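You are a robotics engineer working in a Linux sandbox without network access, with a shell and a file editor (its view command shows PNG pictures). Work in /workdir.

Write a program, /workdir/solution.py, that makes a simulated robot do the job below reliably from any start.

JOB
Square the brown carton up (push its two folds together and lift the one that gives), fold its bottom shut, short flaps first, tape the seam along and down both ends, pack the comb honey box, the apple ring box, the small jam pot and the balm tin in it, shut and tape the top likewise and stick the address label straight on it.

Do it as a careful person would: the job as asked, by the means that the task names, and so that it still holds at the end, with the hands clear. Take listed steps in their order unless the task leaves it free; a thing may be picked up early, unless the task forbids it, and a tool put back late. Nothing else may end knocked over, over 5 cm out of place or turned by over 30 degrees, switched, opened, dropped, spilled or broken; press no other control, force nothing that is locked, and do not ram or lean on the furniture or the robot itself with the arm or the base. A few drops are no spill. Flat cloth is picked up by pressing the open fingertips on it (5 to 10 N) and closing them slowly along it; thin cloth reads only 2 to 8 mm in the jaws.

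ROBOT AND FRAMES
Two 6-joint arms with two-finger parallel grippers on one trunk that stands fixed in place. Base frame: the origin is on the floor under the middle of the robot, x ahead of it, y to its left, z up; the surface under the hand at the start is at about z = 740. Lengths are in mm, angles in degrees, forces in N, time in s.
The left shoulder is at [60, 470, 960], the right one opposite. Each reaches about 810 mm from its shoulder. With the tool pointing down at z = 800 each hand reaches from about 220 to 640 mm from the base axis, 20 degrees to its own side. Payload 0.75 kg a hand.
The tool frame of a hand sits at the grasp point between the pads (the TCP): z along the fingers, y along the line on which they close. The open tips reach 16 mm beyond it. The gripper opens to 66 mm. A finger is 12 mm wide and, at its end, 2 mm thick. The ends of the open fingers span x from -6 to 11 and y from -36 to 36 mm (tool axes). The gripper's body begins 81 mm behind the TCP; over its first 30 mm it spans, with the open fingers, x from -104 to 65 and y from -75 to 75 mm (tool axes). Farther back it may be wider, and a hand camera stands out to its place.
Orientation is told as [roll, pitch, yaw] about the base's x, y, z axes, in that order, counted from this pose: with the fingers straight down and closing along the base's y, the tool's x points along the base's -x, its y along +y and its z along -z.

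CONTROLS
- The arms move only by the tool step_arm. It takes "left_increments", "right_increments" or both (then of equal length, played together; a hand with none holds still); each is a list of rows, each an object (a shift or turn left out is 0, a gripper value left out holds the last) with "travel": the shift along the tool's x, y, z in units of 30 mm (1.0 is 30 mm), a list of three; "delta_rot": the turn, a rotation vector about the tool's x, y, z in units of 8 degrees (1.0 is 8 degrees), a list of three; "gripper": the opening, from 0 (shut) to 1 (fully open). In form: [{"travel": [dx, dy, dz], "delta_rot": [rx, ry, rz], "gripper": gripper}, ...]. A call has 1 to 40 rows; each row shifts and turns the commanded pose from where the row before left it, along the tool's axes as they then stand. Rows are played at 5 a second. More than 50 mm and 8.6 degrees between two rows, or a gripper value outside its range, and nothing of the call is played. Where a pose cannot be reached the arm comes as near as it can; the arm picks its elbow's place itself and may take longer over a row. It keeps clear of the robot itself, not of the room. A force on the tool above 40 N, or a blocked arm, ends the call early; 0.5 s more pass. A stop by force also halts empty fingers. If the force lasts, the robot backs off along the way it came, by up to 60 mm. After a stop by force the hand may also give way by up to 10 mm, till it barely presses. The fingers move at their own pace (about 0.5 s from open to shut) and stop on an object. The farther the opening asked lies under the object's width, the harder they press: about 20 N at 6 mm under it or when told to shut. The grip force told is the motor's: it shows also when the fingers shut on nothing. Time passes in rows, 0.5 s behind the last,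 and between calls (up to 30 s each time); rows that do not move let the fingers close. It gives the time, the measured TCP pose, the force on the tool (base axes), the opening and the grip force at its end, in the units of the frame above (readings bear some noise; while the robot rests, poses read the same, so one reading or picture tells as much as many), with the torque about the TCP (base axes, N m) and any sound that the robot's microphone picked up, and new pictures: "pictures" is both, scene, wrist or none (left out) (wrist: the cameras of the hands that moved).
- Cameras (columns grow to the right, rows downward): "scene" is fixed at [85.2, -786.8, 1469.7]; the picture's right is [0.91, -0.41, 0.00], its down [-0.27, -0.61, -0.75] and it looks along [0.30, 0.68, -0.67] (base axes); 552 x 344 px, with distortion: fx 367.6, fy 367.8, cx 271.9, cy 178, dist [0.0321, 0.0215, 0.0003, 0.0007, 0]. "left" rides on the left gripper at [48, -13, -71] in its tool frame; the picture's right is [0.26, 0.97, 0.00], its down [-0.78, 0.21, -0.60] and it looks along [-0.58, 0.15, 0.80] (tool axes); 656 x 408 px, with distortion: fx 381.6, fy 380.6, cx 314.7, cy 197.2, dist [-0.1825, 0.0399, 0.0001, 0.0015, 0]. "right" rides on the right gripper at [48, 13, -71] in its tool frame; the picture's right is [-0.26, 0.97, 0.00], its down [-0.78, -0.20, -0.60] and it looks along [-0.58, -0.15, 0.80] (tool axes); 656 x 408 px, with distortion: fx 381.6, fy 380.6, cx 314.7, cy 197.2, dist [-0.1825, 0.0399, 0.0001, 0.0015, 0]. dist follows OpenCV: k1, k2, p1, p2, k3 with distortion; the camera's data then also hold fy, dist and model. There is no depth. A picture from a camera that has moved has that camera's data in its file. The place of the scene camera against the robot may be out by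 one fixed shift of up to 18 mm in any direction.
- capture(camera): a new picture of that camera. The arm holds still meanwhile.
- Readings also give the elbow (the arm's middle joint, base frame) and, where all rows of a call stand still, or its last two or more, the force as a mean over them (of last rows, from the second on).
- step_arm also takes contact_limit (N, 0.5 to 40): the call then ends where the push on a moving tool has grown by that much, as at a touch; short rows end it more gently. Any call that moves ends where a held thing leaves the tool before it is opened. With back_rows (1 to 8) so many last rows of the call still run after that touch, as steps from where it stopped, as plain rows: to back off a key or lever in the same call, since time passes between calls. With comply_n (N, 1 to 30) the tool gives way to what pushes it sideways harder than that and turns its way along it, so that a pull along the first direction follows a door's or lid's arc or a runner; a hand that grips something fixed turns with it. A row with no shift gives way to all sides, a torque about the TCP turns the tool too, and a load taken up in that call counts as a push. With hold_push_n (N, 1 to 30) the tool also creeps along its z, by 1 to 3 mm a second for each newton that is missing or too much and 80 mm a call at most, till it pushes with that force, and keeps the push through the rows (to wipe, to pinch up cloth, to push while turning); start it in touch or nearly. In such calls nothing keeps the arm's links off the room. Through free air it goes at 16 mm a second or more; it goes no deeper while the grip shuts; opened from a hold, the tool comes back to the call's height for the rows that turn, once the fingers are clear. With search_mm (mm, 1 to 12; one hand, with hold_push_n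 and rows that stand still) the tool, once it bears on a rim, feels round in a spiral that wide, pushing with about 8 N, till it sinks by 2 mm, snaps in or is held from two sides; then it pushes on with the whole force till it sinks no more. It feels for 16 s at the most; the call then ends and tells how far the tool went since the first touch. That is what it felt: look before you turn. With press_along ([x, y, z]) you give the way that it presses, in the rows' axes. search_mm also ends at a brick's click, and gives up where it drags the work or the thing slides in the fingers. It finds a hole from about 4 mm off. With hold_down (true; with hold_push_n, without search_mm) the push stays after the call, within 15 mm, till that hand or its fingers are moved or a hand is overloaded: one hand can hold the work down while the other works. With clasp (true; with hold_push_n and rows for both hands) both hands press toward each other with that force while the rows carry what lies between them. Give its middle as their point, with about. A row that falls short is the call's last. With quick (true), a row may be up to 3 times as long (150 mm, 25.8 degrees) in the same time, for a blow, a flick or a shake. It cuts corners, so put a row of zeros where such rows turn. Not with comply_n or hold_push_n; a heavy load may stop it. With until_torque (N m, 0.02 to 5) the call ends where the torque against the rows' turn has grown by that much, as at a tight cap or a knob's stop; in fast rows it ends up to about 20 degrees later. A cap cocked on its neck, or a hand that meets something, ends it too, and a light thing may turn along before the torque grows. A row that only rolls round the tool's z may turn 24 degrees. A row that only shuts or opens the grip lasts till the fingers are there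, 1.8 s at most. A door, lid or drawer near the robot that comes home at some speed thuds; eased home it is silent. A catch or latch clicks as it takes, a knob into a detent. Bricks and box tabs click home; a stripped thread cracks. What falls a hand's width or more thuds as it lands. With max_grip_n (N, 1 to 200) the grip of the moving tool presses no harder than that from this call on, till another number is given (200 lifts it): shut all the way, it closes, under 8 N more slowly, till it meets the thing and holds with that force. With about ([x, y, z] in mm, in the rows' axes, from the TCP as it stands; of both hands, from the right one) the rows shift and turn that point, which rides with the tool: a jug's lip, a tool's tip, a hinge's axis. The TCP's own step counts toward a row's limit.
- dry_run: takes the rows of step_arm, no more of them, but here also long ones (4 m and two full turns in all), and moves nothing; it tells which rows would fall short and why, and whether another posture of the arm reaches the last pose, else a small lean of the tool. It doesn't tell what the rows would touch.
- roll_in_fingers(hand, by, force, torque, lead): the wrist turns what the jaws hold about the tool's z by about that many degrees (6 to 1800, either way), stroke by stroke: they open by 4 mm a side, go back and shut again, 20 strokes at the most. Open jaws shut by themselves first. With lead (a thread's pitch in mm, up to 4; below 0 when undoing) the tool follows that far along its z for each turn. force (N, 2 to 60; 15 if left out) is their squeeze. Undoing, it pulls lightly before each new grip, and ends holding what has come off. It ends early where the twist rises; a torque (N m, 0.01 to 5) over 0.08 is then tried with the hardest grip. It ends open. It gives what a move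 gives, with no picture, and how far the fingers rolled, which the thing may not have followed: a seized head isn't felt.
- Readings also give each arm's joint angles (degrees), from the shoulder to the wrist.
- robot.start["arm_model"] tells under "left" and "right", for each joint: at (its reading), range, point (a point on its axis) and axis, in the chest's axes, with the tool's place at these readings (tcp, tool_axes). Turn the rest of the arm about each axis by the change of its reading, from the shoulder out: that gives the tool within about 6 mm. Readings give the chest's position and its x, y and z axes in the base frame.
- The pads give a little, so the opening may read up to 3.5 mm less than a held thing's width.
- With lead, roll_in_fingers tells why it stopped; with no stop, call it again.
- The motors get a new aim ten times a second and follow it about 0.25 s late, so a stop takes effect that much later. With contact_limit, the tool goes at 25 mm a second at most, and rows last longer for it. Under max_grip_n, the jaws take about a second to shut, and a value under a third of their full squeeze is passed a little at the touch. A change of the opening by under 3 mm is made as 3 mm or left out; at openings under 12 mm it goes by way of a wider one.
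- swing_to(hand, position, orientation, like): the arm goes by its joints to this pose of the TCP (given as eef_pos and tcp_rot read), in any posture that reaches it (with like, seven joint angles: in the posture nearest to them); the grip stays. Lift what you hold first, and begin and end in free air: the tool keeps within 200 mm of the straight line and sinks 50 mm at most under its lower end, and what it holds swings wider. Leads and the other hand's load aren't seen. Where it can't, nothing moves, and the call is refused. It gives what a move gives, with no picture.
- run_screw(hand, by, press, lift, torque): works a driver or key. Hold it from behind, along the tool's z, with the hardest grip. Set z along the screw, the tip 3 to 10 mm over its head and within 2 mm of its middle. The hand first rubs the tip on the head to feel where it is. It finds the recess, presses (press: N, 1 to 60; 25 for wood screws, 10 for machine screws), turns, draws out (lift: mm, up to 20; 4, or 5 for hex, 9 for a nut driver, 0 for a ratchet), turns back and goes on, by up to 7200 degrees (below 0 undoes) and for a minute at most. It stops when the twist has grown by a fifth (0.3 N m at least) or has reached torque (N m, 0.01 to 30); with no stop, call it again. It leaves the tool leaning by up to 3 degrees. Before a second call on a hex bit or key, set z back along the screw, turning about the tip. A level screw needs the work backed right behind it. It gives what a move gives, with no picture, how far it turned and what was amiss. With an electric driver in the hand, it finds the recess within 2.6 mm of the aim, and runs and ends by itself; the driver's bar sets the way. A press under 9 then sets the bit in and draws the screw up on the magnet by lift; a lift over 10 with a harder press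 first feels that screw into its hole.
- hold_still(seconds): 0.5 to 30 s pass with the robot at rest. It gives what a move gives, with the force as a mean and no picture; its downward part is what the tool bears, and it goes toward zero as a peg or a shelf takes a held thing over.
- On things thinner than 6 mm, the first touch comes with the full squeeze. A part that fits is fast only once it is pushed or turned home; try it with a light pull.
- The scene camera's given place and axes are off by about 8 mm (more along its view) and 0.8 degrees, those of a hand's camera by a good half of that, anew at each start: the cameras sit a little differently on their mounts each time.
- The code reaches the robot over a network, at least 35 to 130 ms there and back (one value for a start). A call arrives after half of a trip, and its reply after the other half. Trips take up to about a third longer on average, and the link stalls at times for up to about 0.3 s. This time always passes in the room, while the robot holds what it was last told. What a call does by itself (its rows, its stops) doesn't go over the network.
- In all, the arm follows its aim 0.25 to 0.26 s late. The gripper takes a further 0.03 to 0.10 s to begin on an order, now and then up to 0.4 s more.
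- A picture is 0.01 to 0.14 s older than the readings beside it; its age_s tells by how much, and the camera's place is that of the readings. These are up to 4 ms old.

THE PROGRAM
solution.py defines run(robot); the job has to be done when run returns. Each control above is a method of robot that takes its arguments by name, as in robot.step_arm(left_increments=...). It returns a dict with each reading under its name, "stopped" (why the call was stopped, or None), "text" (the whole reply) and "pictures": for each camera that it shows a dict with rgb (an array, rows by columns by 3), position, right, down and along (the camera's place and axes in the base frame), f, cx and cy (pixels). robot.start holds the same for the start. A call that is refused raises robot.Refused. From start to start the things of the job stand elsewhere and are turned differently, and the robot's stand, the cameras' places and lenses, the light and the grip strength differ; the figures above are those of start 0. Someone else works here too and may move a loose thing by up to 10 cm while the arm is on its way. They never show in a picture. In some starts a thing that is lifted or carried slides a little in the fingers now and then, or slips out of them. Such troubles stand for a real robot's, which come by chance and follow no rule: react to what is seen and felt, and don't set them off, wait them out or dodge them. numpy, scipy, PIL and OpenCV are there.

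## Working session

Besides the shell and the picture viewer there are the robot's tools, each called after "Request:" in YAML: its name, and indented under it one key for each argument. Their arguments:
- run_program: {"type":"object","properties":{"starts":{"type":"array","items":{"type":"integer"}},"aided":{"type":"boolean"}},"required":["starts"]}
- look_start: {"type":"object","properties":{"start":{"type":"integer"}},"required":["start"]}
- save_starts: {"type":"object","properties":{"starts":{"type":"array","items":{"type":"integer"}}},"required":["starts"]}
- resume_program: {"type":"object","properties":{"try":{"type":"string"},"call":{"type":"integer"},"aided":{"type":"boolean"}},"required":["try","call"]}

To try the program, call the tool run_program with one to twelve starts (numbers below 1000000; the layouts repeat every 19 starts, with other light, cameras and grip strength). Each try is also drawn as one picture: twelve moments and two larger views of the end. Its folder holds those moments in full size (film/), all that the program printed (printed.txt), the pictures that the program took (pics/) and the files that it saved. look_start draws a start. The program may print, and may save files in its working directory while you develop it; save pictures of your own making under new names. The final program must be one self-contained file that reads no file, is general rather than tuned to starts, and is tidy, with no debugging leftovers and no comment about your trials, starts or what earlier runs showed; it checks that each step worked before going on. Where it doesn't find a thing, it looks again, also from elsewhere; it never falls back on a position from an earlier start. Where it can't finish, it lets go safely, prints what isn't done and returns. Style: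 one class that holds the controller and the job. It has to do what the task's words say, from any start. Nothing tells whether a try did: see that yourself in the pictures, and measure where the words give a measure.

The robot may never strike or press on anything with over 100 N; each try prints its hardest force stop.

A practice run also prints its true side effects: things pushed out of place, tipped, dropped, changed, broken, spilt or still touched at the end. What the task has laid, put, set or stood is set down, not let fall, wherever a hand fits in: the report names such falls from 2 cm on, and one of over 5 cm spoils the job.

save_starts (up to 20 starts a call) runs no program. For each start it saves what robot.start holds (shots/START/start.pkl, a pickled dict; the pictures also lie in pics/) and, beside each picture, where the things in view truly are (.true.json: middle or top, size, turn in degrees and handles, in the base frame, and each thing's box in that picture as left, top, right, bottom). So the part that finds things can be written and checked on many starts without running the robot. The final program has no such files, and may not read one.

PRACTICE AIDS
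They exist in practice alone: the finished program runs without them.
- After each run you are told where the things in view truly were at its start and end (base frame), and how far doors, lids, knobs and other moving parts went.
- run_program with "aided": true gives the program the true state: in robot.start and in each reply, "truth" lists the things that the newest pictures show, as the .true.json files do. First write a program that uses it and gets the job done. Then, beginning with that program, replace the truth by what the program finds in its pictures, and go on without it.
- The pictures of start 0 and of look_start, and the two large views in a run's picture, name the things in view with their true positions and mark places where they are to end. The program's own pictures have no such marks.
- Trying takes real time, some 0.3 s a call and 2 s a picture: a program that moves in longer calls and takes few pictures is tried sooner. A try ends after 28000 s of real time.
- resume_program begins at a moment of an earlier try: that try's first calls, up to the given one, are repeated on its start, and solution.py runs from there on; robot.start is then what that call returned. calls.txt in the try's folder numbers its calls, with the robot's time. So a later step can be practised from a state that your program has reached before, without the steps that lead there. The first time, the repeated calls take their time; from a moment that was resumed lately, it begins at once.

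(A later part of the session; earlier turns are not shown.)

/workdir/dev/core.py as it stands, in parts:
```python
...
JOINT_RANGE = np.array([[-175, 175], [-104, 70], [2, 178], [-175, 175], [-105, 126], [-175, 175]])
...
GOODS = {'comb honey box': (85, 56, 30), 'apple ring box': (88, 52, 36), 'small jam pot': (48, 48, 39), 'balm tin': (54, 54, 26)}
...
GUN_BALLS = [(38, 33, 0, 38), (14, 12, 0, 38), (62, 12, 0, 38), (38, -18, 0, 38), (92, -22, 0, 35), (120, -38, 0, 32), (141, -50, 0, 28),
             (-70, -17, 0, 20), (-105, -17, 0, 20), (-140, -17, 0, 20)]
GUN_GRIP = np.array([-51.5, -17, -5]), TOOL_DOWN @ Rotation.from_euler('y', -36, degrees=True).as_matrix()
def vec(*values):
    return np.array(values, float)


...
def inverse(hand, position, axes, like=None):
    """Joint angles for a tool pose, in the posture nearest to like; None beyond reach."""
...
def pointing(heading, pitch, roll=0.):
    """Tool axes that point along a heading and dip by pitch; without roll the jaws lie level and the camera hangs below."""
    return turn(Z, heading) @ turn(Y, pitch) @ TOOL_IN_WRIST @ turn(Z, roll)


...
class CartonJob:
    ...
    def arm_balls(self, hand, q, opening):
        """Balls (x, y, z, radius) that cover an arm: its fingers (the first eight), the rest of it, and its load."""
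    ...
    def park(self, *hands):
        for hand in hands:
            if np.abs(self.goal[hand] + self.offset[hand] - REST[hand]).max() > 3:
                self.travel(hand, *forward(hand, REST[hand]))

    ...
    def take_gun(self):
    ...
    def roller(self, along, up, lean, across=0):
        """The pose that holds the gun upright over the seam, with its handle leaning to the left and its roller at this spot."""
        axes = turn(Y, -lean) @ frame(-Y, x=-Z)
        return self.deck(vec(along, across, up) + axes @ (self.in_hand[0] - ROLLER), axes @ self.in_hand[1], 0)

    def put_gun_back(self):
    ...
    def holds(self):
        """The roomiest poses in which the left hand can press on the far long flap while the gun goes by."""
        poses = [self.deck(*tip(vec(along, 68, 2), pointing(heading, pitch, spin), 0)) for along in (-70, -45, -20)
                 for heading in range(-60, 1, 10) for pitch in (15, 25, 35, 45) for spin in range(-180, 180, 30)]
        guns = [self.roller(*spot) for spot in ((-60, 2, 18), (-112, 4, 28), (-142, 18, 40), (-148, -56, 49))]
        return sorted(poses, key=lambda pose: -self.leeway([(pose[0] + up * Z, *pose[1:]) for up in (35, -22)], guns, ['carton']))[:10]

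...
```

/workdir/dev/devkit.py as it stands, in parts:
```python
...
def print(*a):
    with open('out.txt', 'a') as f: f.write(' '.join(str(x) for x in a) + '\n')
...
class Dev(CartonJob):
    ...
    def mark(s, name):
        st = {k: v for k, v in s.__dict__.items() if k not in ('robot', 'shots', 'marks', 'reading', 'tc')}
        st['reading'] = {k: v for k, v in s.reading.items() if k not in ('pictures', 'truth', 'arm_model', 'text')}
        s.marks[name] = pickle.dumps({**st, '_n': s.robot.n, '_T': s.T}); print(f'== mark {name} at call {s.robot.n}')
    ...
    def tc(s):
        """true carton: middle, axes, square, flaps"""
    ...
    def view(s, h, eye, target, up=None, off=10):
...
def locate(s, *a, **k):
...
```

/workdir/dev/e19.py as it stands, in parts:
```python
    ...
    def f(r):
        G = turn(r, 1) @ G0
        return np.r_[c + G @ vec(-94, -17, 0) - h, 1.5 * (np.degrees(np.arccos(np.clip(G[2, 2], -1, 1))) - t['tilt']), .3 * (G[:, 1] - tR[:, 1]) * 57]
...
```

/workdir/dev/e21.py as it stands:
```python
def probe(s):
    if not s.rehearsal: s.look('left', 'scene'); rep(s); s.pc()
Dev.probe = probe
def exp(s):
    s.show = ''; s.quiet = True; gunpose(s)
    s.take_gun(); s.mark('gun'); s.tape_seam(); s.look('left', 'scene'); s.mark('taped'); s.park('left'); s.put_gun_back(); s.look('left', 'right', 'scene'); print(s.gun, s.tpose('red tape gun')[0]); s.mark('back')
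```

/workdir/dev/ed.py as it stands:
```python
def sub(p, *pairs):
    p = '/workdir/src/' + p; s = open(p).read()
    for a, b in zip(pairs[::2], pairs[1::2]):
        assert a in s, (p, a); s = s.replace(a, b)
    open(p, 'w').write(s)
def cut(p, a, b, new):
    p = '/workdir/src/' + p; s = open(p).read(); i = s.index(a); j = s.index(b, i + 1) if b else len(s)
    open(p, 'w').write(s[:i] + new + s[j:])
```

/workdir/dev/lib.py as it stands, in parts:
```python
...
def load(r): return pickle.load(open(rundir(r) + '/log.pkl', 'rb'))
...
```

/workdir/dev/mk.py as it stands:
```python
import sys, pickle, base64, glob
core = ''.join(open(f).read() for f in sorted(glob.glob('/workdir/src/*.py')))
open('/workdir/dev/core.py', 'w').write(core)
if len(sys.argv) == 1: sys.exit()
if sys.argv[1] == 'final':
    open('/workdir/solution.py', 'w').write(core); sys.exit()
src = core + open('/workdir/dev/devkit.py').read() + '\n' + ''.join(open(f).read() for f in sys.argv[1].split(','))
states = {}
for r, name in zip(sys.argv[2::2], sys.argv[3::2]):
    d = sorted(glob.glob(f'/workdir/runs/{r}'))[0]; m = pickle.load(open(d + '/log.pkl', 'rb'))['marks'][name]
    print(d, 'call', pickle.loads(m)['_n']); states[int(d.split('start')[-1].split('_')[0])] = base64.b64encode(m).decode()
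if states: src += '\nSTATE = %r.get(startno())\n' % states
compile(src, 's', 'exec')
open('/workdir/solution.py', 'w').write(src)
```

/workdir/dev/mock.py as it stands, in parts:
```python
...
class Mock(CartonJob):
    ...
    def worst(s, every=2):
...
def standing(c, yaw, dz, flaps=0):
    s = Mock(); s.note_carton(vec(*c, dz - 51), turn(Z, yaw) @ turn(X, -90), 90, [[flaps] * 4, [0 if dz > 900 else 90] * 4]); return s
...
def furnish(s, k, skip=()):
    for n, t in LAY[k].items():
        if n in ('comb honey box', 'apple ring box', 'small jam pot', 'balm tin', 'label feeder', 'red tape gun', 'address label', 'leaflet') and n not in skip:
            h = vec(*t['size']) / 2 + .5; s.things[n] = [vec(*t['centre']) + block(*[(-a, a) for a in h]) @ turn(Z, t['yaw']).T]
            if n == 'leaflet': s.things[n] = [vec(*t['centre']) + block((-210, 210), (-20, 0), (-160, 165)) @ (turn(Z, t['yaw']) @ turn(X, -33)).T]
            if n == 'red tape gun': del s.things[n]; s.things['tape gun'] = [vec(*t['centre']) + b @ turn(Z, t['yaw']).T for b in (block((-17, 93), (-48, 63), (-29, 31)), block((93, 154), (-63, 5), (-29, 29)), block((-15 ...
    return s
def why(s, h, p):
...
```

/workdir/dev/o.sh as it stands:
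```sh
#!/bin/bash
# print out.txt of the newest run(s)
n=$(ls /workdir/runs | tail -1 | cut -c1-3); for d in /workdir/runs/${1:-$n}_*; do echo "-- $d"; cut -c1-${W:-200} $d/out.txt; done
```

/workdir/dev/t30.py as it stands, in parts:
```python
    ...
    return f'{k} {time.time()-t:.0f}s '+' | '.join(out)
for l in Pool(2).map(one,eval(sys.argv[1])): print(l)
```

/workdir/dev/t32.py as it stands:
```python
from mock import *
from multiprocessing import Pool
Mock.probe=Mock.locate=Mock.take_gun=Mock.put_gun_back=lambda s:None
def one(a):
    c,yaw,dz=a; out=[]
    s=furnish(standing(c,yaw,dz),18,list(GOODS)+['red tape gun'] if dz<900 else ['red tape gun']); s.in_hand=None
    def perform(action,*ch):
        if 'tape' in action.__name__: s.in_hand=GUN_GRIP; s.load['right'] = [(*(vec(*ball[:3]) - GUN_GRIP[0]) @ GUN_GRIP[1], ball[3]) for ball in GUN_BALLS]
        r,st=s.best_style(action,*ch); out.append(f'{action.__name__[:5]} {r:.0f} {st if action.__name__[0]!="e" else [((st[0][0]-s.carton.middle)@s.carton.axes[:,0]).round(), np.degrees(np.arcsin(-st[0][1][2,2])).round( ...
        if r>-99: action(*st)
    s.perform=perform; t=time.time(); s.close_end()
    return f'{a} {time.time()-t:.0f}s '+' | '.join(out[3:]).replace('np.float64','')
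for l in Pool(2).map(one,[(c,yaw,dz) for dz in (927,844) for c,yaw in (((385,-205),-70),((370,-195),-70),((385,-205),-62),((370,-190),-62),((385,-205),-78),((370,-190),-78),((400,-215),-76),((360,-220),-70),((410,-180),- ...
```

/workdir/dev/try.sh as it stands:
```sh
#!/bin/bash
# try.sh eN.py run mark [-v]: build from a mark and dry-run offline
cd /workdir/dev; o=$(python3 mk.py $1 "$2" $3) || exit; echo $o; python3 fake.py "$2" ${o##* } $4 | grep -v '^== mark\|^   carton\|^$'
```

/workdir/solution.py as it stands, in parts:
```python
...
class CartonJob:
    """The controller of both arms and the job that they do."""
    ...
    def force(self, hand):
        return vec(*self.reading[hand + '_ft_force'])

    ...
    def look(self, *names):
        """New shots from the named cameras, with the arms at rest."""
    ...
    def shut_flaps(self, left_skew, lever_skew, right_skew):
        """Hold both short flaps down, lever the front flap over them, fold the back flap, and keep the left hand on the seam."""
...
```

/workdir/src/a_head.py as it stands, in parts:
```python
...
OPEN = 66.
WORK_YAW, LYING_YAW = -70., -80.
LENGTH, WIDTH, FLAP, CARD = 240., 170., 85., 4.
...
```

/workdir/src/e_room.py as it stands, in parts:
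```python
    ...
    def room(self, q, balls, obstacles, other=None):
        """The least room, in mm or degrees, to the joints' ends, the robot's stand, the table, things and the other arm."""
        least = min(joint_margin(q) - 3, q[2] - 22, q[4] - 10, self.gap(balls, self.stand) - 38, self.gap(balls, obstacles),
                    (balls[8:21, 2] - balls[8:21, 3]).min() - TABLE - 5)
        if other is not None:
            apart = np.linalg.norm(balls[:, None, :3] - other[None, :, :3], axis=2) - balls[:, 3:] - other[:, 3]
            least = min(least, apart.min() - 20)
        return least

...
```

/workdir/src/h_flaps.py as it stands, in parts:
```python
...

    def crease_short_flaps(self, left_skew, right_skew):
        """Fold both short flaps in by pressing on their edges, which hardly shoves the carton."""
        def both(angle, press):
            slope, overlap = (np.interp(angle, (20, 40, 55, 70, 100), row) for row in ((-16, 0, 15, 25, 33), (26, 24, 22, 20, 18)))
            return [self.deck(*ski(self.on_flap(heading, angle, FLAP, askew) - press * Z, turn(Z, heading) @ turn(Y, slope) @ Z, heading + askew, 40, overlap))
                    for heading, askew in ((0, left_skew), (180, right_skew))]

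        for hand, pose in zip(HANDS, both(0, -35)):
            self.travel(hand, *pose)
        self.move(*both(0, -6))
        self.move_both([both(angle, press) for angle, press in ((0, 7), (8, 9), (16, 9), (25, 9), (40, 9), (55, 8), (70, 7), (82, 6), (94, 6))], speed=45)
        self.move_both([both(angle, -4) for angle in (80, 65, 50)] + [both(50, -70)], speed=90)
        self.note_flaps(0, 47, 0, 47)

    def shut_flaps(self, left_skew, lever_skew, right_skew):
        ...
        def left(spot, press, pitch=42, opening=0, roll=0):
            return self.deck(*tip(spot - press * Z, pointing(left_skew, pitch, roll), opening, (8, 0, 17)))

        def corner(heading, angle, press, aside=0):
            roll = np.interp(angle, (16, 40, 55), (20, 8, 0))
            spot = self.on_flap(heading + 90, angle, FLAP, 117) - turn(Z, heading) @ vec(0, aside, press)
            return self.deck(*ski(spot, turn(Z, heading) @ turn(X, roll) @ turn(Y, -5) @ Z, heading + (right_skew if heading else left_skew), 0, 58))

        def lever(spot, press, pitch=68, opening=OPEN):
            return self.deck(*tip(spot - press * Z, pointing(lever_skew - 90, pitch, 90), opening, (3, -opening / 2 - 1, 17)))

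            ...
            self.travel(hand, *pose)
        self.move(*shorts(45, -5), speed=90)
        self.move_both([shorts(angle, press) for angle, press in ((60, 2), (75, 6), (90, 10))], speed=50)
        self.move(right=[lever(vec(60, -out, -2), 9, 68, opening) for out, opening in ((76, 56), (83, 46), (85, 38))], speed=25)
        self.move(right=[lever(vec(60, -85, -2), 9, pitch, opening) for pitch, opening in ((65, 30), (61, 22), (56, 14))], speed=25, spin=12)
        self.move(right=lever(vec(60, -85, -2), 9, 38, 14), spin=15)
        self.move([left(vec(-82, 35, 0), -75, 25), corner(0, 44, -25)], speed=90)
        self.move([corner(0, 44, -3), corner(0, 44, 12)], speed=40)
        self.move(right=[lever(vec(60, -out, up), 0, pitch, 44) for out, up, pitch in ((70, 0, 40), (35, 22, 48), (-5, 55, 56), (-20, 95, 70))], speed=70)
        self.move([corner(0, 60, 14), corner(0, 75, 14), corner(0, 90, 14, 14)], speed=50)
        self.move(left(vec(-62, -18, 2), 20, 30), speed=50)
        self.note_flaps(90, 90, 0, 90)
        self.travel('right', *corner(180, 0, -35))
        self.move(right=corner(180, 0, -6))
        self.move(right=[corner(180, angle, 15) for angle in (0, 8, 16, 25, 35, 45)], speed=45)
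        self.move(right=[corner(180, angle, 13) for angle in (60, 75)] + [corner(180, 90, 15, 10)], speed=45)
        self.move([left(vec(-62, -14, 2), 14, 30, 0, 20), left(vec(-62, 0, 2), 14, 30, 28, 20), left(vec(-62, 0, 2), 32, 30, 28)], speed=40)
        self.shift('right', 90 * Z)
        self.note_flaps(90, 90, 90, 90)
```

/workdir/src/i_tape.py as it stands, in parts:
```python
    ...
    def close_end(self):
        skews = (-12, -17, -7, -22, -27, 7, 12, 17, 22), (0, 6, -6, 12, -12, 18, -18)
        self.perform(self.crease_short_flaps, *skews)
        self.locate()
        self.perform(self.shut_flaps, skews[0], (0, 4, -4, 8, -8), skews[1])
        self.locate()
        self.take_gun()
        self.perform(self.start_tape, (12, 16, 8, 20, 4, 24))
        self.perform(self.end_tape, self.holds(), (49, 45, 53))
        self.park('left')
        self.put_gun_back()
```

```bash
cd /workdir/dev; cat > t33.py <<'E'
from mock import *
for c,yaw,dz in (((385,-205),-70,844),((385,-205),-78,927),((385,-205),-78,844)):
    s=furnish(standing(c,yaw,dz),18,list(GOODS)+['red tape gun']); s.in_hand=GUN_GRIP; s.load['right'] = [(*(vec(*ball[:3]) - GUN_GRIP[0]) @ GUN_GRIP[1], ball[3]) for ball in GUN_BALLS]
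    h=s.holds()[0]; C=s.things.pop('carton'); print(c,yaw,dz,'hold',inverse('left',*h[:2]).round(),why(s,'left',(h[0]-22*Z,*h[1:])))
    for sp in ((152,-42,16),(0,2,15),(-112,4,28),(-142,18,40),(-150,-20,49),(-116,-58,49),(-148,-56,49),(-110,110,15)):
        p=s.roller(*sp); q=inverse('right',*p[:2])
        if q is None: print(sp,'far'); continue
        a=s.arm_balls('right',q,30); b=s.arm_balls('left',inverse('left',*h[:2]),0); d=np.linalg.norm(a[:,None,:3]-b[None,:,:3],axis=2)-a[:,3:]-b[:,3]
        print('  ',sp,p[0].round(),q.round(),why(s,'right',p),'apart',round(d.min()-20),np.unravel_index(d.argmin(),d.shape))
E
python3 t33.py | sed 's/np.int64//g'
```

```text
(385, -205) -70 844 hold [46. 59. 50. 59. 50. 34.] lim=6
   (152, -42, 16) [ 435. -326.  997.] [  29.  -14.  135.  -74.   18. -114.] q5=8 apart 181 ((24), (0))
   (0, 2, 15) [ 384. -187. 1041.] [  58.   -7.  118.  -62.   44. -112.]  apart 47 ((27), (0))
   (-112, 4, 28) [ 331.  -41. 1034.] [  77.   18.   89.  -62.   69. -115.]  apart 3 ((24), (11))
   (-142, 18, 40) [ 307.   23. 1031.] [  82.   34.   66.  -64.   83. -128.]  apart -2 ((25), (11))
   (-150, -20, 49) [296.  54. 976.] [  84.   48.   55.  -67.   88. -132.]  apart -4 ((23), (11))
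   (-116, -58, 49) [308.  22. 938.] [  83.   44.   70.  -69.   82. -122.]  apart -3 ((22), (11))
   (-148, -56, 49) [297.  52. 940.] [  84.   50.   58.  -67.   86. -127.]  apart -4 ((21), (11))
   (-110, 110, 15) [ 346.  -83. 1149.] [  71.    4.   84.  -51.   68. -127.]  apart 22 ((27), (11))
(385, -205) -78 927 hold [42. 64. 36. 78. 65. 85.] lim=1 address l#12=14 label fee#12=15 q3=15
   (152, -42, 16) [ 417. -332. 1080.] [  35.  -22.  125.  -50.   38. -135.]  apart 183 ((24), (0))
   (0, 2, 15) [ 386. -187. 1124.] [  60.   -7.  102.  -53.   61. -123.]  apart 48 ((27), (4))
   (-112, 4, 28) [ 354.  -35. 1117.] [  75.   23.   65.  -58.   84. -129.]  apart 13 ((26), (6))
   (-142, 18, 40) [ 340.   31. 1114.] [  79.   50.   21.  -65.  100. -152.] q3=-1 apart 12 ((26), (9))
(-150, -20, 49) far
   (-116, -58, 49) [ 340.   30. 1021.] [  79.   48.   45.  -67.   94. -140.]  apart -5 ((24), (9))
(-148, -56, 49) far
   (-110, 110, 15) [ 363.  -79. 1232.] [  70.   14.   54.  -50.   86. -138.]  apart 57 ((27), (11))
(385, -205) -78 844 hold [ 45.  69.  41.  87.  51. -45.] lim=-6 label fee#9=-2
   (152, -42, 16) [ 417. -332.  997.] [  35.  -15.  136.  -74.   29. -106.]  apart 160 ((24), (0))
   (0, 2, 15) [ 386. -187. 1041.] [  60.   -3.  114.  -62.   53. -107.]  apart 31 ((27), (0))
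   (-112, 4, 28) [ 354.  -35. 1034.] [  75.   25.   78.  -61.   76. -116.]  apart 2 ((24), (8))
   (-142, 18, 40) [ 340.   31. 1031.] [  79.   44.   48.  -63.   91. -133.]  apart -2 ((25), (8))
   (-150, -20, 49) [333.  64. 976.] [  81.   63.   24.  -67.   98. -144.] q3=2 lim=4 apart -3 ((25), (11))
   (-116, -58, 49) [340.  30. 938.] [  79.   52.   53.  -67.   90. -128.] lim=15 apart -6 ((24), (11))
   (-148, -56, 49) [333.  62. 940.] [  81.   63.   32.  -67.   95. -137.] lim=4 q3=10 apart -7 ((30), (18))
   (-110, 110, 15) [ 363.  -79. 1149.] [  70.   10.   76.  -53.   75. -124.]  apart 17 ((27), (8))
```

Request:
resume_program:
  try: "044_start18"
  call: 269
  aided: true

```text
start 18: the program ran to its end; ended at 769 s after 43 calls; force stops 0; side effects: parcel gun is still touched; picture: runs/045_start18/film.png
truly, at the start (base frame, mm): brown carton middle [358.0, -195.0, 742.0], turned -90.0 degrees; comb honey box middle [299.0, 5.0, 755.0], turned -4.0 degrees; brown carton inside top [313.0, -195.0, 828.0], turned -90.0 degrees; apple ring box middle [407.0, 37.0, 758.0], turned -71.0 degrees; small jam pot middle [415.0, 214.0, 759.0], turned 76.0 degrees; balm tin middle [308.0, 152.0, 753.0], turned 162.0 degrees; address label middle [503.0, 50.0, 815.0], turned -90.0 degrees; label feeder middle [529.0, 50.0, 777.0], turned -90.0 degrees; brown carton left wall middle [358.0, -160.0, 749.0], turned to 2.0 degrees (shut 90.0, open 0.0); brown carton back wall middle [358.0, -365.0, 752.0], turned to 178.0 degrees (shut 90.0, open 0.0); brown carton left bottom flap middle [268.0, -160.0, 749.0], turned to 0.0 degrees (shut 90.0, open 0.0); brown carton front bottom flap middle [264.0, -195.0, 742.0], turned to 0.0 degrees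 (shut 90.0, open 0.0); brown carton back bottom flap middle [264.0, -365.0, 752.0], turned to 0.0 degrees (shut 90.0, open 0.0); brown carton left top flap middle [448.0, -160.0, 749.0], turned to 0.0 degrees (shut 90.0, open 0.0); brown carton front top flap middle [452.0, -195.0, 742.0], turned to 0.0 degrees (shut 90.0, open 0.0); brown carton back top flap middle [452.0, -365.0, 752.0], turned to 0.0 degrees (shut 90.0, open 0.0)
truly, at the end (base frame, mm): address label middle [503.0, 50.0, 815.0], turned -90.0 degrees; brown carton left top flap middle [392.0, -131.0, 839.0], turned to 90.0 degrees (shut 90.0, open 0.0); red tape gun middle [415.0, -223.0, 1007.0], turned -69.0 degrees; brown carton back top flap middle [369.0, -216.0, 843.0], turned to 90.3 degrees (shut 90.0, open 0.0); brown carton left wall middle [382.0, -89.0, 792.0], turned to 90.9 degrees (shut 90.0, open 0.0); brown carton front top flap middle [454.0, -198.0, 843.0], turned to 89.9 degrees (shut 90.0, open 0.0); brown carton back wall middle [327.0, -226.0, 792.0], turned to 89.1 degrees (shut 90.0, open 0.0); brown carton right top flap middle [431.0, -283.0, 839.0], turned to 90.0 degrees (shut 90.0, open 0.0); brown carton front bottom flap middle [454.0, -198.0, 742.0], turned to 90.0 degrees (shut 90.0, open 0.0); label feeder middle [529.0, 50.0, 777.0], turned -90.0 degrees; leaflet middle [737.0, -300.0, 873.0], turned -90.0 degrees
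truly, parts that move: brown carton left wall turns from 90 (shut) to 0 (open) degrees: 2 at the start, 2 to 90.9 on the way, 90.9 at the end; brown carton back wall turns from 90 (shut) to 0 (open) degrees: 178 at the start, 89.1 to 178 on the way, 89.1 at the end; brown carton left bottom flap turns from 90 (shut) to 0 (open) degrees: 0 at the start, 0 to 89.8 on the way, 89.7 at the end; brown carton front bottom flap turns from 90 (shut) to 0 (open) degrees: 0 at the start, 0 to 90.1 on the way, 90 at the end; brown carton back bottom flap turns from 90 (shut) to 0 (open) degrees: 0 at the start, 0 to 89.9 on the way, 89.9 at the end; brown carton left top flap turns from 90 (shut) to 0 (open) degrees: 0 at the start, 0 to 96.6 on the way, 90 at the end; brown carton front top flap turns from 90 (shut) to 0 (open) degrees: 0 at the start, -1.3 to 90.3 on the way, 89.9 at the end; brown carton back top flap turns from 90 (shut) to 0 (open) degrees: 0 at the start, -0.5 to 90.3 on the way, 90.3 at the end
```

```bash
cd /workdir; dev/o.sh | grep -v '^#.*L\[3[23]' | cut -c1-170
```

```text
-- /workdir/runs/045_start18
   carton [ 385. -209.  793.] yaw -69.6 sq 89.1 flaps(f r b l) [[1, 0, 0, 0], [90, 90, 90, 90]]
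  crease_short_flaps room 4 [-12, -6] 0.4s
== mark crease_short_flaps at call 275
#276 684s L[359 -168 974] e[3 0 -2] F[-1 -1 -5] g40 R[408 -255 973] e[0 -3 -3] F[-1 0 -6] g40
   carton [ 385. -209.  793.] yaw -69.6 sq 89.1 flaps(f r b l) [[1, 49, 0, 45], [90, 90, 90, 90]]
  shut_flaps room 12 [-17, -8, 0] 1.8s
== mark shut_flaps at call 294
#295 730s L[368 -148 859] e[5 -8 30] F[-3 2 15] g28 R[421 -276 934] e[-1 -2 -2] F[10 0 -6] g0
   carton [ 407. -210.  792.] yaw -76.5 sq 89.1 flaps(f r b l) [[90, 90, 86, 90], [90, 90, 90, 90]]
  start_tape room 14 [16] 0.1s
#307 756s L[367 -149 859] e[4 -9 30] F[-2 1 16] g28
    roller [156.   2. -42.] tcp in gun [-51. -19.  -7.] turn [ 0. -1. -1.] F [-5. -2. -4.] M [0.02, 0.02, -0.24] e [ 1. -1. -1.] n 307 
   carton [ 407. -210.  792.] yaw -76.5 v [0.0, 0.0, 1.0] sq 90.9 flaps(f r b l) [[90, 90, 90, 90], [86, 90, 90, 90]]
#309 761s L[367 -149 859] e[4 -9 30] F[0 1 16] g28
    roller [136.  -1. -13.] tcp in gun [-52. -19.  -7.] turn [-1. -1. -1.] F [  2.  -4. -11.] M [-0.38, -0.14, 0.19] e [-0. -7. -2.] n 309 
   carton [ 407. -210.  792.] yaw -76.5 v [0.0, 0.0, 1.0] sq 90.9 flaps(f r b l) [[90, 90, 90, 90], [86, 90, 90, 90]]
#311 768s L[368 -149 858] e[5 -8 29] F[0 1 15] g28
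    roller [ 9.  5. 14.] tcp in gun [-51. -19.  -7.] turn [-1. -0. -1.] F [-3. -8.  2.] M [-0.21, -0.04, 0.25] e [ 0. -1. 10.] n 311 
   carton [ 407. -210.  792.] yaw -76.4 v [0.0, 0.0, 1.0] sq 90.9 flaps(f r b l) [[90, 90, 90, 90], [90, 90, 90, 90]]
== mark start_tape at call 312
  end_tape room -11 [49] 0.1s
Traceback (most recent call last):
  File "solution.py", line 1312, in run
    try: exp(s)
         ~~~^^^
  File "solution.py", line 1371, in exp
    s.close_end(); s.park('right'); s.locate(); s.mark('closed')
    ~~~~~~~~~~~^^
  File "solution.py", line 1004, in close_end
    self.perform(self.end_tape, self.holds(), (49, 45, 53))
    ~~~~~~~~~~~~^^^^^^^^^^^^^^^^^^^^^^^^^^^^^^^^^^^^^^^^^^^
  File "solution.py", line 1370, in <lambda>
    Dev.perform = lambda s, a, *k: perform(a, *k)
                                   ~~~~~~~^^^^^^^
  File "solution.py", line 1369, in perform
    def perform(a, *k): c(a, *k); s.mark(a.__name__)
                        ~^^^^^^^
  File "solution.py", line 722, in perform
    raise RuntimeError('there is no room to ' + action.__name__.replace('_', ' '))
RuntimeError: there is no room to end tape
```

```bash
cd /workdir/dev; cat >> devkit.py <<'E'
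def trace(s):
    """carton pose after each move"""
    base = CartonJob.move
    def move(s, *a, **k):
        if s.rehearsal: return base(s, *a, **k)
        q = s.quiet; r = base(s, *a, **k); s.look('scene'); m, R, sq, fl = s.tc(); u = R[:, 0] * -np.sign(R[1, 0]); line = next(f.lineno for f in traceback.extract_stack()[::-1] if f.name not in ('move', 'move_both', 'shift', 'roll', '<lambda>'))
        print(f' @{line} #{s.robot.n}', m.round().astype(int), f'{np.degrees(np.arctan2(u[1], u[0])):.1f} sq{sq:.0f}', fl[int(R[2, 1] > 0)].round().astype(int), 'F', s.force('left').round().astype(int), s.force('right').round().astype(int)); return r
    Dev.move = move
Dev.trace = trace
E
cat > e27.py <<'E'
def exp(s):
    s.show = ''; s.quiet = True; s.locate(); s.trace(); s.shut_flaps(-17, -8, 0); s.mark('shut')
E
./try.sh e19.py,e27.py 045_start18 crease_short_flaps | tail -3; grep -n "def shut_flaps" ../solution.py
```

```text
 @918 #305 [ 385 -209  793] -69.6 sq91 [ 0 49  1 45] F [ 0 -1 -6] [-1  1 -6]
 @919 #307 [ 385 -209  793] -69.6 sq91 [ 0 49  1 45] F [ 0 -1 -6] [-1  1 -6]
 @920 #309 [ 385 -209  793] -69.6 sq91 [ 0 49  1 45] F [ 0 -1 -6] [-1  1 -6]
886:    def shut_flaps(self, left_skew, lever_skew, right_skew):
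```

Request:
resume_program:
  try: "045_start18"
  call: 275
  aided: true

```text
start 18: the program ran to its end; ended at 734 s after 39 calls; force stops 1, the hardest at 40 N; side effects: parcel back top is still touched; parcel front top is still touched; picture: runs/046_start18/film.png
truly, at the start (base frame, mm): brown carton middle [358.0, -195.0, 742.0], turned -90.0 degrees; comb honey box middle [299.0, 5.0, 755.0], turned -4.0 degrees; brown carton inside top [313.0, -195.0, 828.0], turned -90.0 degrees; apple ring box middle [407.0, 37.0, 758.0], turned -71.0 degrees; small jam pot middle [415.0, 214.0, 759.0], turned 76.0 degrees; balm tin middle [308.0, 152.0, 753.0], turned 162.0 degrees; address label middle [503.0, 50.0, 815.0], turned -90.0 degrees; label feeder middle [529.0, 50.0, 777.0], turned -90.0 degrees; brown carton left wall middle [358.0, -160.0, 749.0], turned to 2.0 degrees (shut 90.0, open 0.0); brown carton back wall middle [358.0, -365.0, 752.0], turned to 178.0 degrees (shut 90.0, open 0.0); brown carton left bottom flap middle [268.0, -160.0, 749.0], turned to 0.0 degrees (shut 90.0, open 0.0); brown carton front bottom flap middle [264.0, -195.0, 742.0], turned to 0.0 degrees (shut 90.0, open 0.0); brown carton back bottom flap middle [264.0, -365.0, 752.0], turned to 0.0 degrees (shut 90.0, open 0.0); brown carton left top flap middle [448.0, -160.0, 749.0], turned to 0.0 degrees (shut 90.0, open 0.0); brown carton front top flap middle [452.0, -195.0, 742.0], turned to 0.0 degrees (shut 90.0, open 0.0); brown carton back top flap middle [452.0, -365.0, 752.0], turned to 0.0 degrees (shut 90.0, open 0.0)
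truly, at the end (base frame, mm): brown carton middle [491.0, -189.0, 792.0], turned -72.0 degrees; address label middle [503.0, 50.0, 815.0], turned -90.0 degrees; brown carton left top flap middle [383.0, -139.0, 839.0], turned to 90.0 degrees (shut 90.0, open 0.0); brown carton back top flap middle [365.0, -226.0, 843.0], turned to 90.3 degrees (shut 90.0, open 0.0); brown carton left wall middle [370.0, -98.0, 792.0], turned to 90.9 degrees (shut 90.0, open 0.0); brown carton front top flap middle [449.0, -202.0, 844.0], turned to 89.1 degrees (shut 90.0, open 0.0); brown carton right top flap middle [432.0, -288.0, 839.0], turned to 90.0 degrees (shut 90.0, open 0.0); brown carton back wall middle [324.0, -239.0, 792.0], turned to 89.1 degrees (shut 90.0, open 0.0); brown carton right wall middle [444.0, -330.0, 792.0], turned to 90.9 degrees (shut 90.0, open 0.0); label feeder middle [529.0, 50.0, 777.0], turned -90.0 degrees; leaflet middle [737.0, -300.0, 873.0], turned -90.0 degrees; red tape gun middle [398.0, -630.0, 769.0], turned 9.0 degrees
truly, parts that move: brown carton left wall turns from 90 (shut) to 0 (open) degrees: 2 at the start, 2 to 90.9 on the way, 90.9 at the end; brown carton back wall turns from 90 (shut) to 0 (open) degrees: 178 at the start, 89.1 to 178 on the way, 89.1 at the end; brown carton left bottom flap turns from 90 (shut) to 0 (open) degrees: 0 at the start, 0 to 89.7 on the way, 89.7 at the end; brown carton front bottom flap turns from 90 (shut) to 0 (open) degrees: 0 at the start, 0 to 90 on the way, 90 at the end; brown carton back bottom flap turns from 90 (shut) to 0 (open) degrees: 0 at the start, 0 to 89.9 on the way, 89.9 at the end; brown carton left top flap turns from 90 (shut) to 0 (open) degrees: 0 at the start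, 0 to 98.7 on the way, 90 at the end; brown carton front top flap turns from 90 (shut) to 0 (open) degrees: 0 at the start, -1.1 to 89.8 on the way, 89.1 at the end; brown carton back top flap turns from 90 (shut) to 0 (open) degrees: 0 at the start, -1 to 90.3 on the way, 90.3 at the end
```

```bash
cd /workdir; dev/o.sh | grep -v '^#' | cut -c1-170; sed -n 901,921p solution.py | cut -c1-110 | cat -n | sed 's/^ *//'
```

```text
-- /workdir/runs/046_start18
   carton [ 385. -209.  793.] yaw -69.6 sq 89.1 flaps(f r b l) [[1, 49, 0, 45], [90, 90, 90, 90]]
 @904 #280 [ 385 -209  793] -69.6 sq91 [ 0 49  1 45] F [ 0 -2  3] [2 0 4]
 @905 #282 [ 385 -209  792] -69.5 sq91 [  0 100   1  92] F [ 3 -3  8] [ 2 -1  9]
 @906 #284 [ 385 -209  792] -69.5 sq91 [ 0 94 -1 94] F [ 2 -2  6] [-4 -2  8]
 @907 #289 [ 386 -214  792] -73.7 sq91 [ 0 90 24 98] F [ 3 -3  6] [-16  -7  14]
 @908 #291 [ 387 -214  792] -73.5 sq91 [ 0 93 44 99] F [ 2 -2  6] [-16  -7  11]
 @909 #293 [ 387 -214  792] -73.7 sq91 [ 0 93 44 88] F [ 1 -1  3] [-12  -5  10]
 @910 #295 [ 388 -215  792] -73.9 sq91 [ 0 94 44 88] F [-5 15 12] [-9 -5  8]
 @911 #297 [ 389 -215  792] -73.5 sq91 [-1 86 46 88] F [-3  7  9] [13  6  2]
 @912 #299 [ 387 -218  792] -72.5 sq91 [-1 90 90 90] F [-4 11 12] [10  5  1]
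 @913 #301 [ 387 -219  792] -72.6 sq91 [-1 90 90 90] F [1 1 1] [9 6 0]
 @916 #304 [ 387 -219  792] -72.6 sq91 [-1 90 89 90] F [ 0 -1  0] [ 4 -1  4]
 @917 #306 [ 393 -218  792] -73.8 sq91 [39 90 88 90] F [ 1 -1  1] [6 1 8]
 @918 #310 [ 403 -217  792] -72.6 sq91 [90 90 90 90] F [-3  4 -1] [-5 -1  4]
 @919 #312 [ 403 -217  792] -72.6 sq91 [89 90 90 90] F [ 0 -2 12] [-4  1  1]
 @920 #314 [ 403 -217  792] -72.6 sq91 [89 90 90 90] F [ 1 -2 14] [10  1 -4]
== mark shut at call 314
1	
2	        for hand, pose in zip(HANDS, shorts(45, -75)):
3	            self.travel(hand, *pose)
4	        self.move(*shorts(45, -5), speed=90)
5	        self.move_both([shorts(angle, press) for angle, press in ((60, 2), (75, 6), (90, 10))], speed=50)
6	        self.move(right=[lever(vec(60, -out, -2), 9, 68, opening) for out, opening in ((76, 56), (83, 46), (85
7	        self.move(right=[lever(vec(60, -85, -2), 9, pitch, opening) for pitch, opening in ((65, 30), (61, 22),
8	        self.move(right=lever(vec(60, -85, -2), 9, 38, 14), spin=15)
9	        self.move([left(vec(-82, 35, 0), -75, 25), corner(0, 44, -25)], speed=90)
10	        self.move([corner(0, 44, -3), corner(0, 44, 12)], speed=40)
11	        self.move(right=[lever(vec(60, -out, up), 0, pitch, 44) for out, up, pitch in ((70, 0, 40), (35, 22, 4
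12	        self.move([corner(0, 60, 14), corner(0, 75, 14), corner(0, 90, 14, 14)], speed=50)
13	        self.move(left(vec(-62, -18, 2), 20, 30), speed=50)
14	        self.note_flaps(90, 90, 0, 90)
15	        self.travel('right', *corner(180, 0, -35))
16	        self.move(right=corner(180, 0, -6))
17	        self.move(right=[corner(180, angle, 15) for angle in (0, 8, 16, 25, 35, 45)], speed=45)
18	        self.move(right=[corner(180, angle, 13) for angle in (60, 75)] + [corner(180, 90, 15, 10)], speed=45)
19	        self.move([left(vec(-62, -14, 2), 14, 30, 0, 20), left(vec(-62, 0, 2), 14, 30, 28, 20), left(vec(-62, 
20	        self.shift('right', 90 * Z)
21	        self.note_flaps(90, 90, 90, 90)
```

```bash
cd /workdir; dev/o.sh | grep STOP | cut -c1-250; python3 - <<'E'
import pickle,numpy as np
np.set_printoptions(precision=1,suppress=True,linewidth=200)
for r,a,b in (('046_start18',283,291),('045_start18',279,294),('037_start18',49,65)):
  d=pickle.load(open(f'/workdir/runs/{r}/log.pkl','rb'))
  for e in d['log']:
    if a<=e['n']<=b and e['call']=='step_arm': print(e['n'],'L',np.round(e['rep']['left_ft_force']),'R',np.round(e['rep']['right_ft_force']),e['rep']['right_grip_width'],e['rep']['right_grasp_force'],end=' | ')
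  print()
E
ls runs/046_start18/*.jpg | head -30 | xargs -n1 basename | tr '\n' ' '; cd runs/046_start18; python3 - <<'E'
import cv2,numpy as np
fs=['c284_scene','c289_scene','c291_scene','c304_scene','c306_scene','c310_scene']
ims=[cv2.resize(cv2.imread(f+'.jpg')[20:250,170:470],None,fx=1.6,fy=1.6,interpolation=cv2.INTER_CUBIC) for f in fs]
cv2.imwrite('/tmp/m.png',np.vstack([np.hstack(ims[:3]),np.hstack(ims[3:])]))
E
```

```text
#288 700s R[325 -290 857] e[-3 1 6] F[-16 -7 14] g14 STOP in row 6 (right hand): the held thing left the tool;
#309 729s R[425 -275 868] e[0 0 0] F[-5 -1 4] g0 STOP stopped in row 11 (right hand): the force on the tool passed its limit at 40 N (the readings are from after th
283 L [ 2. -2.  6.] R [-4. -2.  8.] 38.0 0.1 | 285 L [-3.  3.  2.] R [2. 1. 5.] 14.2 0.1 | 288 L [ 3. -3.  6.] R [-16.  -7.  14.] 13.5 0.1 | 290 L [ 2. -2.  6.] R [-16.  -7.  11.] 13.4 0.0 | 
279 L [ 0. -1.  4.] R [2. 1. 4.] 65.9 0.0 | 280 L [ 3. -3.  7.] R [ 2. -2.  8.] 65.7 0.1 | 281 L [ 3. -2.  7.] R [0. 1. 9.] 38.2 0.1 | 282 L [ 1. -1.  6.] R [-15.  -6.  14.] 13.7 0.1 | 283 L [ 1. -1.  7.] R [-14.  -5.  11.] 14.0 0.0 | 284 L [ 0. -1.  3.] R [-13.  -4.  10.] 13.9 0.1 | 285 L [-4. 10. 10.] R [-9. -3.  8.] 13.5 0.0 | 286 L [-4.  9.  8.] R [12.  6.  2.] 44.5 0.1 | 287 L [-3. 12. 13.] R [11.  6.  2.] 44.5 0.0 | 288 L [0. 2. 1.] R [10.  5.  0.] 44.5 0.0 | 289 L [ 1. -0.  1.] R [ 3. -0.  3.] 0.0 25.1 | 290 L [ 0. -0.  0.] R [2. 0. 3.] 0.0 24.6 | 291 L [-5. -2. -2.] R [16.  2. 15.] 0.0 25.7 | 292 L [ 1. -2. -0.] R [-17.  -7.  30.] 0.0 25.0 | 293 L [-3.  4. 16.] R [-16.  -7.  28.] 0.0 24.8 | 294 L [-3.  3. 15.] R [11. -1. -5.] 0.0 24.9 | 
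49 L [ 1. -2.  4.] R [3. 2. 6.] 66.0 0.0 | 50 L [ 2. -5.  8.] R [ 2. -1.  8.] 65.7 0.1 | 51 L [ 1. -2.  6.] R [-1. -3.  6.] 38.1 0.2 | 52 L [ 0. -0.  7.] R [-10.  -5.   9.] 12.6 1.3 | 53 L [-0.  0.  5.] R [-10.  -6.   6.] 12.6 1.7 | 54 L [-1.  1.  3.] R [-9. -5.  6.] 12.5 1.7 | 55 L [ 2. -3.  8.] R [-6. -4.  4.] 14.6 0.0 | 56 L [ 0. -1.  9.] R [13.  7.  4.] 43.6 0.1 | 57 L [ 3.  1. 11.] R [12.  6.  4.] 43.6 0.1 | 58 L [-4.  7.  6.] R [10.  6.  4.] 43.6 0.0 | 59 L [-1.  3.  7.] R [ 4. -0.  2.] 0.0 26.0 | 60 L [-1.  2.  6.] R [ 4. -1.  3.] 0.0 25.1 | 61 L [-6.  1.  4.] R [16.  2. 14.] 0.0 25.8 | 62 L [-1.  2.  5.] R [-10.  -4.  23.] 0.0 24.4 | 63 L [-4.  6. 15.] R [-8. -3. 23.] 0.0 24.4 | 64 L [-3.  5. 14.] R [-3. -0. -5.] 0.0 24.9 | 65 L [-4.  4. 15.] R [-1. -1. -5.] 0.0 24.7 | 
c276_left.jpg c276_right.jpg c276_scene.jpg c280_scene.jpg c282_scene.jpg c284_scene.jpg c289_scene.jpg c291_scene.jpg c293_scene.jpg c295_scene.jpg c297_scene.jpg c299_scene.jpg c301_scene.jpg c304_scene.jpg c306_scene.jpg c310_scene.jpg c312_scene.jpg c314_scene.jpg 
```

View /tmp/m.png

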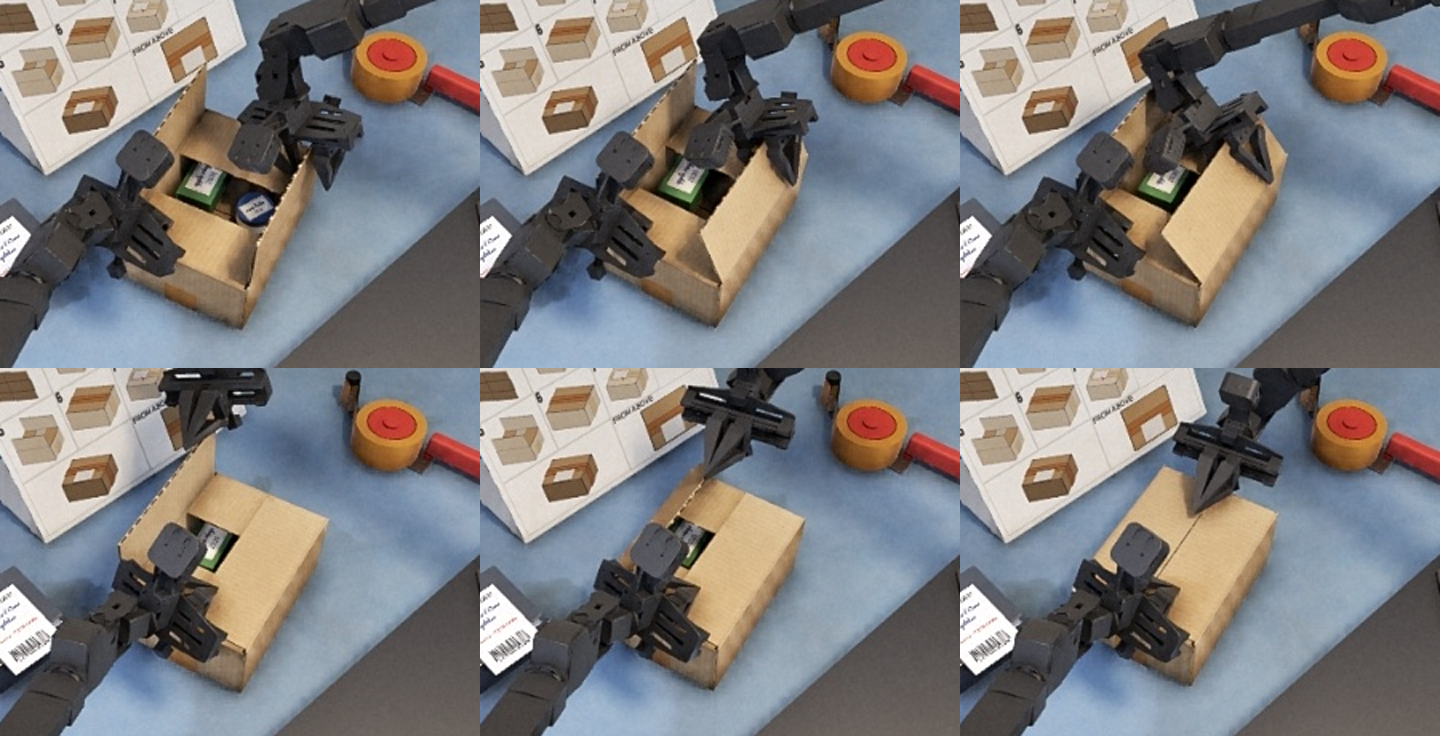

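```bash
cd /workdir/dev; python3 - <<'E'
from ed import *
sub('h_flaps.py',"left_skew, lever_skew, right_skew","left_skew, right_skew","pointing(lever_skew - 90, pitch, 90)","pointing(-90, pitch, 90)",
"self.move(left(vec(-62, -18, 2), 20, 30), speed=50)","self.move(left(vec(-88, -18, 2), 26, 30, 0, 25), speed=50)",
"[corner(180, angle, 13) for angle in (60, 75)] + [corner(180, 90, 15, 10)]","[corner(180, 60, 13), corner(180, 75, 11), corner(180, 90, 10, 6)]",
"[left(vec(-62, -14, 2), 14, 30, 0, 20), left(vec(-62, 0, 2), 14, 30, 28, 20), left(vec(-62, 0, 2), 32, 30, 28)]","[left(vec(-84, -14, 2), 14, 30, 0, 25), left(vec(-80, 0, 2), 14, 30, 28, 22), left(vec(-80, 0, 2), 32, 30, 28)]",
"(-20, 95, 70))","(-20, 95, 62))")
sub('i_tape.py',"self.perform(self.shut_flaps, skews[0], (0, 4, -4, 8, -8), skews[1])","self.perform(self.shut_flaps, *skews)")
sub('e_room.py',"            apart = np.linalg.norm(balls[:, None, :3] - other[None, :, :3], axis=2) - balls[:, 3:] - other[:, 3]\n            least = min(least, apart.min() - 20)",
"            apart = np.linalg.norm(balls[:, None, :3] - other[None, :, :3], axis=2) - balls[:, 3:] - other[:, 3]\n            least = min(least, apart[:21, :21].min() - 20, apart.min() - 10)")
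s=open('t32.py').read().replace("out[3:]","out").replace("(((385,-205),-70),((370,-195),-70),((385,-205),-62),((370,-190),-62),((385,-205),-78),((370,-190),-78),((400,-215),-76),((360,-220),-70),((410,-180),-70))","eval(sys.argv[1])"); open('t32.py','w').write(s)
E
python3 mk.py; OMP_NUM_THREADS=1 python3 t32.py "[((375,-205),-68),((375,-205),-62),((375,-205),-74),((395,-205),-68),((355,-205),-68),((375,-185),-68),((375,-225),-68)]"
```

```text
((375, -205), -68, 927) 4s creas 9 [-17,0] | shut_ -1 [-22,0] | start 13 [16] | end_t 18 [(-84.0),(25.0),49]
((375, -205), -62, 927) 6s creas 8 [22,-6] | shut_ -3 [-27,-6] | start 15 [24] | end_t 21 [(-83.0),(15.0),49]
((375, -205), -74, 927) 5s creas 9 [-17,0] | shut_ 1 [-22,0] | start 20 [12] | end_t 11 [(-84.0),(25.0),45]
((395, -205), -68, 927) 3s creas 9 [-12,-6] | shut_ -inf [-12,0] | start -17 [20] | end_t 13 [(-86.0),(15.0),49]
((355, -205), -68, 927) 4s creas 9 [-17,0] | shut_ 2 [-22,0] | start 16 [16] | end_t 19 [(-84.0),(25.0),49]
((375, -185), -68, 927) 3s creas 11 [-17,0] | shut_ -3 [-22,0] | start 18 [16] | end_t 15 [(-84.0),(25.0),49]
((375, -225), -68, 927) 3s creas 4 [-12,-6] | shut_ 1 [-22,0] | start 15 [20] | end_t 14 [(-84.0),(25.0),49]
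((375, -205), -68, 844) 4s creas 6 [-17,0] | shut_ 2 [-22,0] | start 12 [20] | end_t 6 [(-80.0),(35.0),49]
((375, -205), -62, 844) 4s creas 6 [17,0] | shut_ 2 [-27,0] | start 10 [24] | end_t 11 [(-82.0),(25.0),49]
((375, -205), -74, 844) 3s creas 6 [-12,0] | shut_ 2 [-22,0] | start 14 [16] | end_t 3 [(-80.0),(35.0),49]
((395, -205), -68, 844) 4s creas 4 [-12,-6] | shut_ 2 [-22,0] | start 16 [24] | end_t 6 [(-80.0),(35.0),49]
((355, -205), -68, 844) 4s creas 8 [-22,0] | shut_ 2 [-22,0] | start 14 [20] | end_t 9 [(-82.0),(25.0),49]
((375, -185), -68, 844) 3s creas 7 [-17,0] | shut_ 2 [-22,0] | start 15 [20] | end_t 8 [(-83.0),(35.0),49]
((375, -225), -68, 844) 4s creas 1 [-12,-6] | shut_ 2 [-22,0] | start 15 [24] | end_t 6 [(-80.0),(35.0),49]
```

```bash
cd /workdir/dev; cat > t34.py <<'E'
from mock import *
for c,yaw,dz in (((375,-205),-68,927),((385,-205),-70,927),((375,-205),-68,844)):
    s=standing(c,yaw,dz); s.in_hand=None; s.shut_flaps(-20,0); L={}
    for line,Q,O,moved,_,_ in s.rec:
        for h in moved:
            m=np.minimum(Q[h]-JOINT_RANGE[:,0],JOINT_RANGE[:,1]-Q[h])
            if m.min()<L.get((line,h),(11,))[0]: L[line,h]=(m.min().round(),Q[h].round())
    print(c,yaw,dz,s.worst()); [print('  ',k,*v) for k,v in L.items()]
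E
python3 t34.py; grep -n "def shut_flaps" core.py
```

```text
(375, -205) -68 927 rlim=-1@911 apart=0@909
   (908, 'right') 10.0 [ 31.  31.  84.   7. 116. -81.]
   (911, 'right') 2.0 [ 30.  30.  55.   5. 124. -80.]
(385, -205) -70 927 rlim=-2@911 apart=0@909
   (908, 'right') 9.0 [ 30.  32.  82.   8. 117. -80.]
   (911, 'right') 1.0 [ 29.  31.  51.   5. 125. -79.]
(375, -205) -68 844 apart=0@909 llim=13@912 rlim=15@911
886:    def shut_flaps(self, left_skew, right_skew):
```

```bash
cd /workdir/dev; python3 - <<'E'
from ed import *
sub('h_flaps.py',"(35, 22, 48), (-5, 55, 56), (-20, 95, 62))","(35, 22, 50), (-5, 55, 62), (-20, 95, 76))")
sub('a_head.py',"WORK_YAW, LYING_YAW = -70., -80.","WORK_PLACE, WORK_YAW = (375., -203.), -68.\nLYING_PLACE, LYING_YAW = (405., -213.), -80.")
E
python3 mk.py; python3 t34.py; cat > e26.py <<'E'
def exp(s):
    s.show = ''; s.quiet = True; s.locate(); c = s.perform
    def perform(a, *k): c(a, *k); s.mark(a.__name__)
    Dev.perform = lambda s, a, *k: perform(a, *k)
    s.crease_short_flaps = lambda *a: None
    s.perform(s.shut_flaps, (-12, -17, -7, -22, -27), (0, 6, -6)); s.locate(); s.take_gun(); s.perform(s.start_tape, (12, 16, 8, 20, 4, 24)); s.perform(s.end_tape, s.holds(), (49, 45, 53)); s.park('left'); s.put_gun_back()
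    s.park('right'); s.locate(); s.mark('closed')
    s.view('right', vec(480, -480, 930), vec(427, -321, 790)); s.view('left', vec(300, 80, 960), vec(343, -88, 790)); s.mark('end')
E
sed -i '/s.crease_short_flaps = lambda/d' e26.py; ./try.sh e19.py,e21.py,e26.py 045_start18 crease_short_flaps | grep -v roller | tail
```

```text
(375, -205) -68 927 apart=0@910 rlim=5@912
   (909, 'right') 10.0 [ 31.  31.  84.   7. 116. -81.]
   (912, 'right') 8.0 [ 31.  29.  82.   7. 118. -81.]
(385, -205) -70 927 apart=0@910 rlim=4@912
   (909, 'right') 9.0 [ 30.  32.  82.   8. 117. -80.]
   (912, 'right') 7.0 [ 30.  30.  80.   8. 119. -80.]
(375, -205) -68 844 apart=0@910 llim=13@913
/workdir/runs/045_start18 call 275
  shut_flaps room 2 [-22, 0] 0.4s
  start_tape room 12 [20] 0.1s
  end_tape room 5 [49] 0.4s
```

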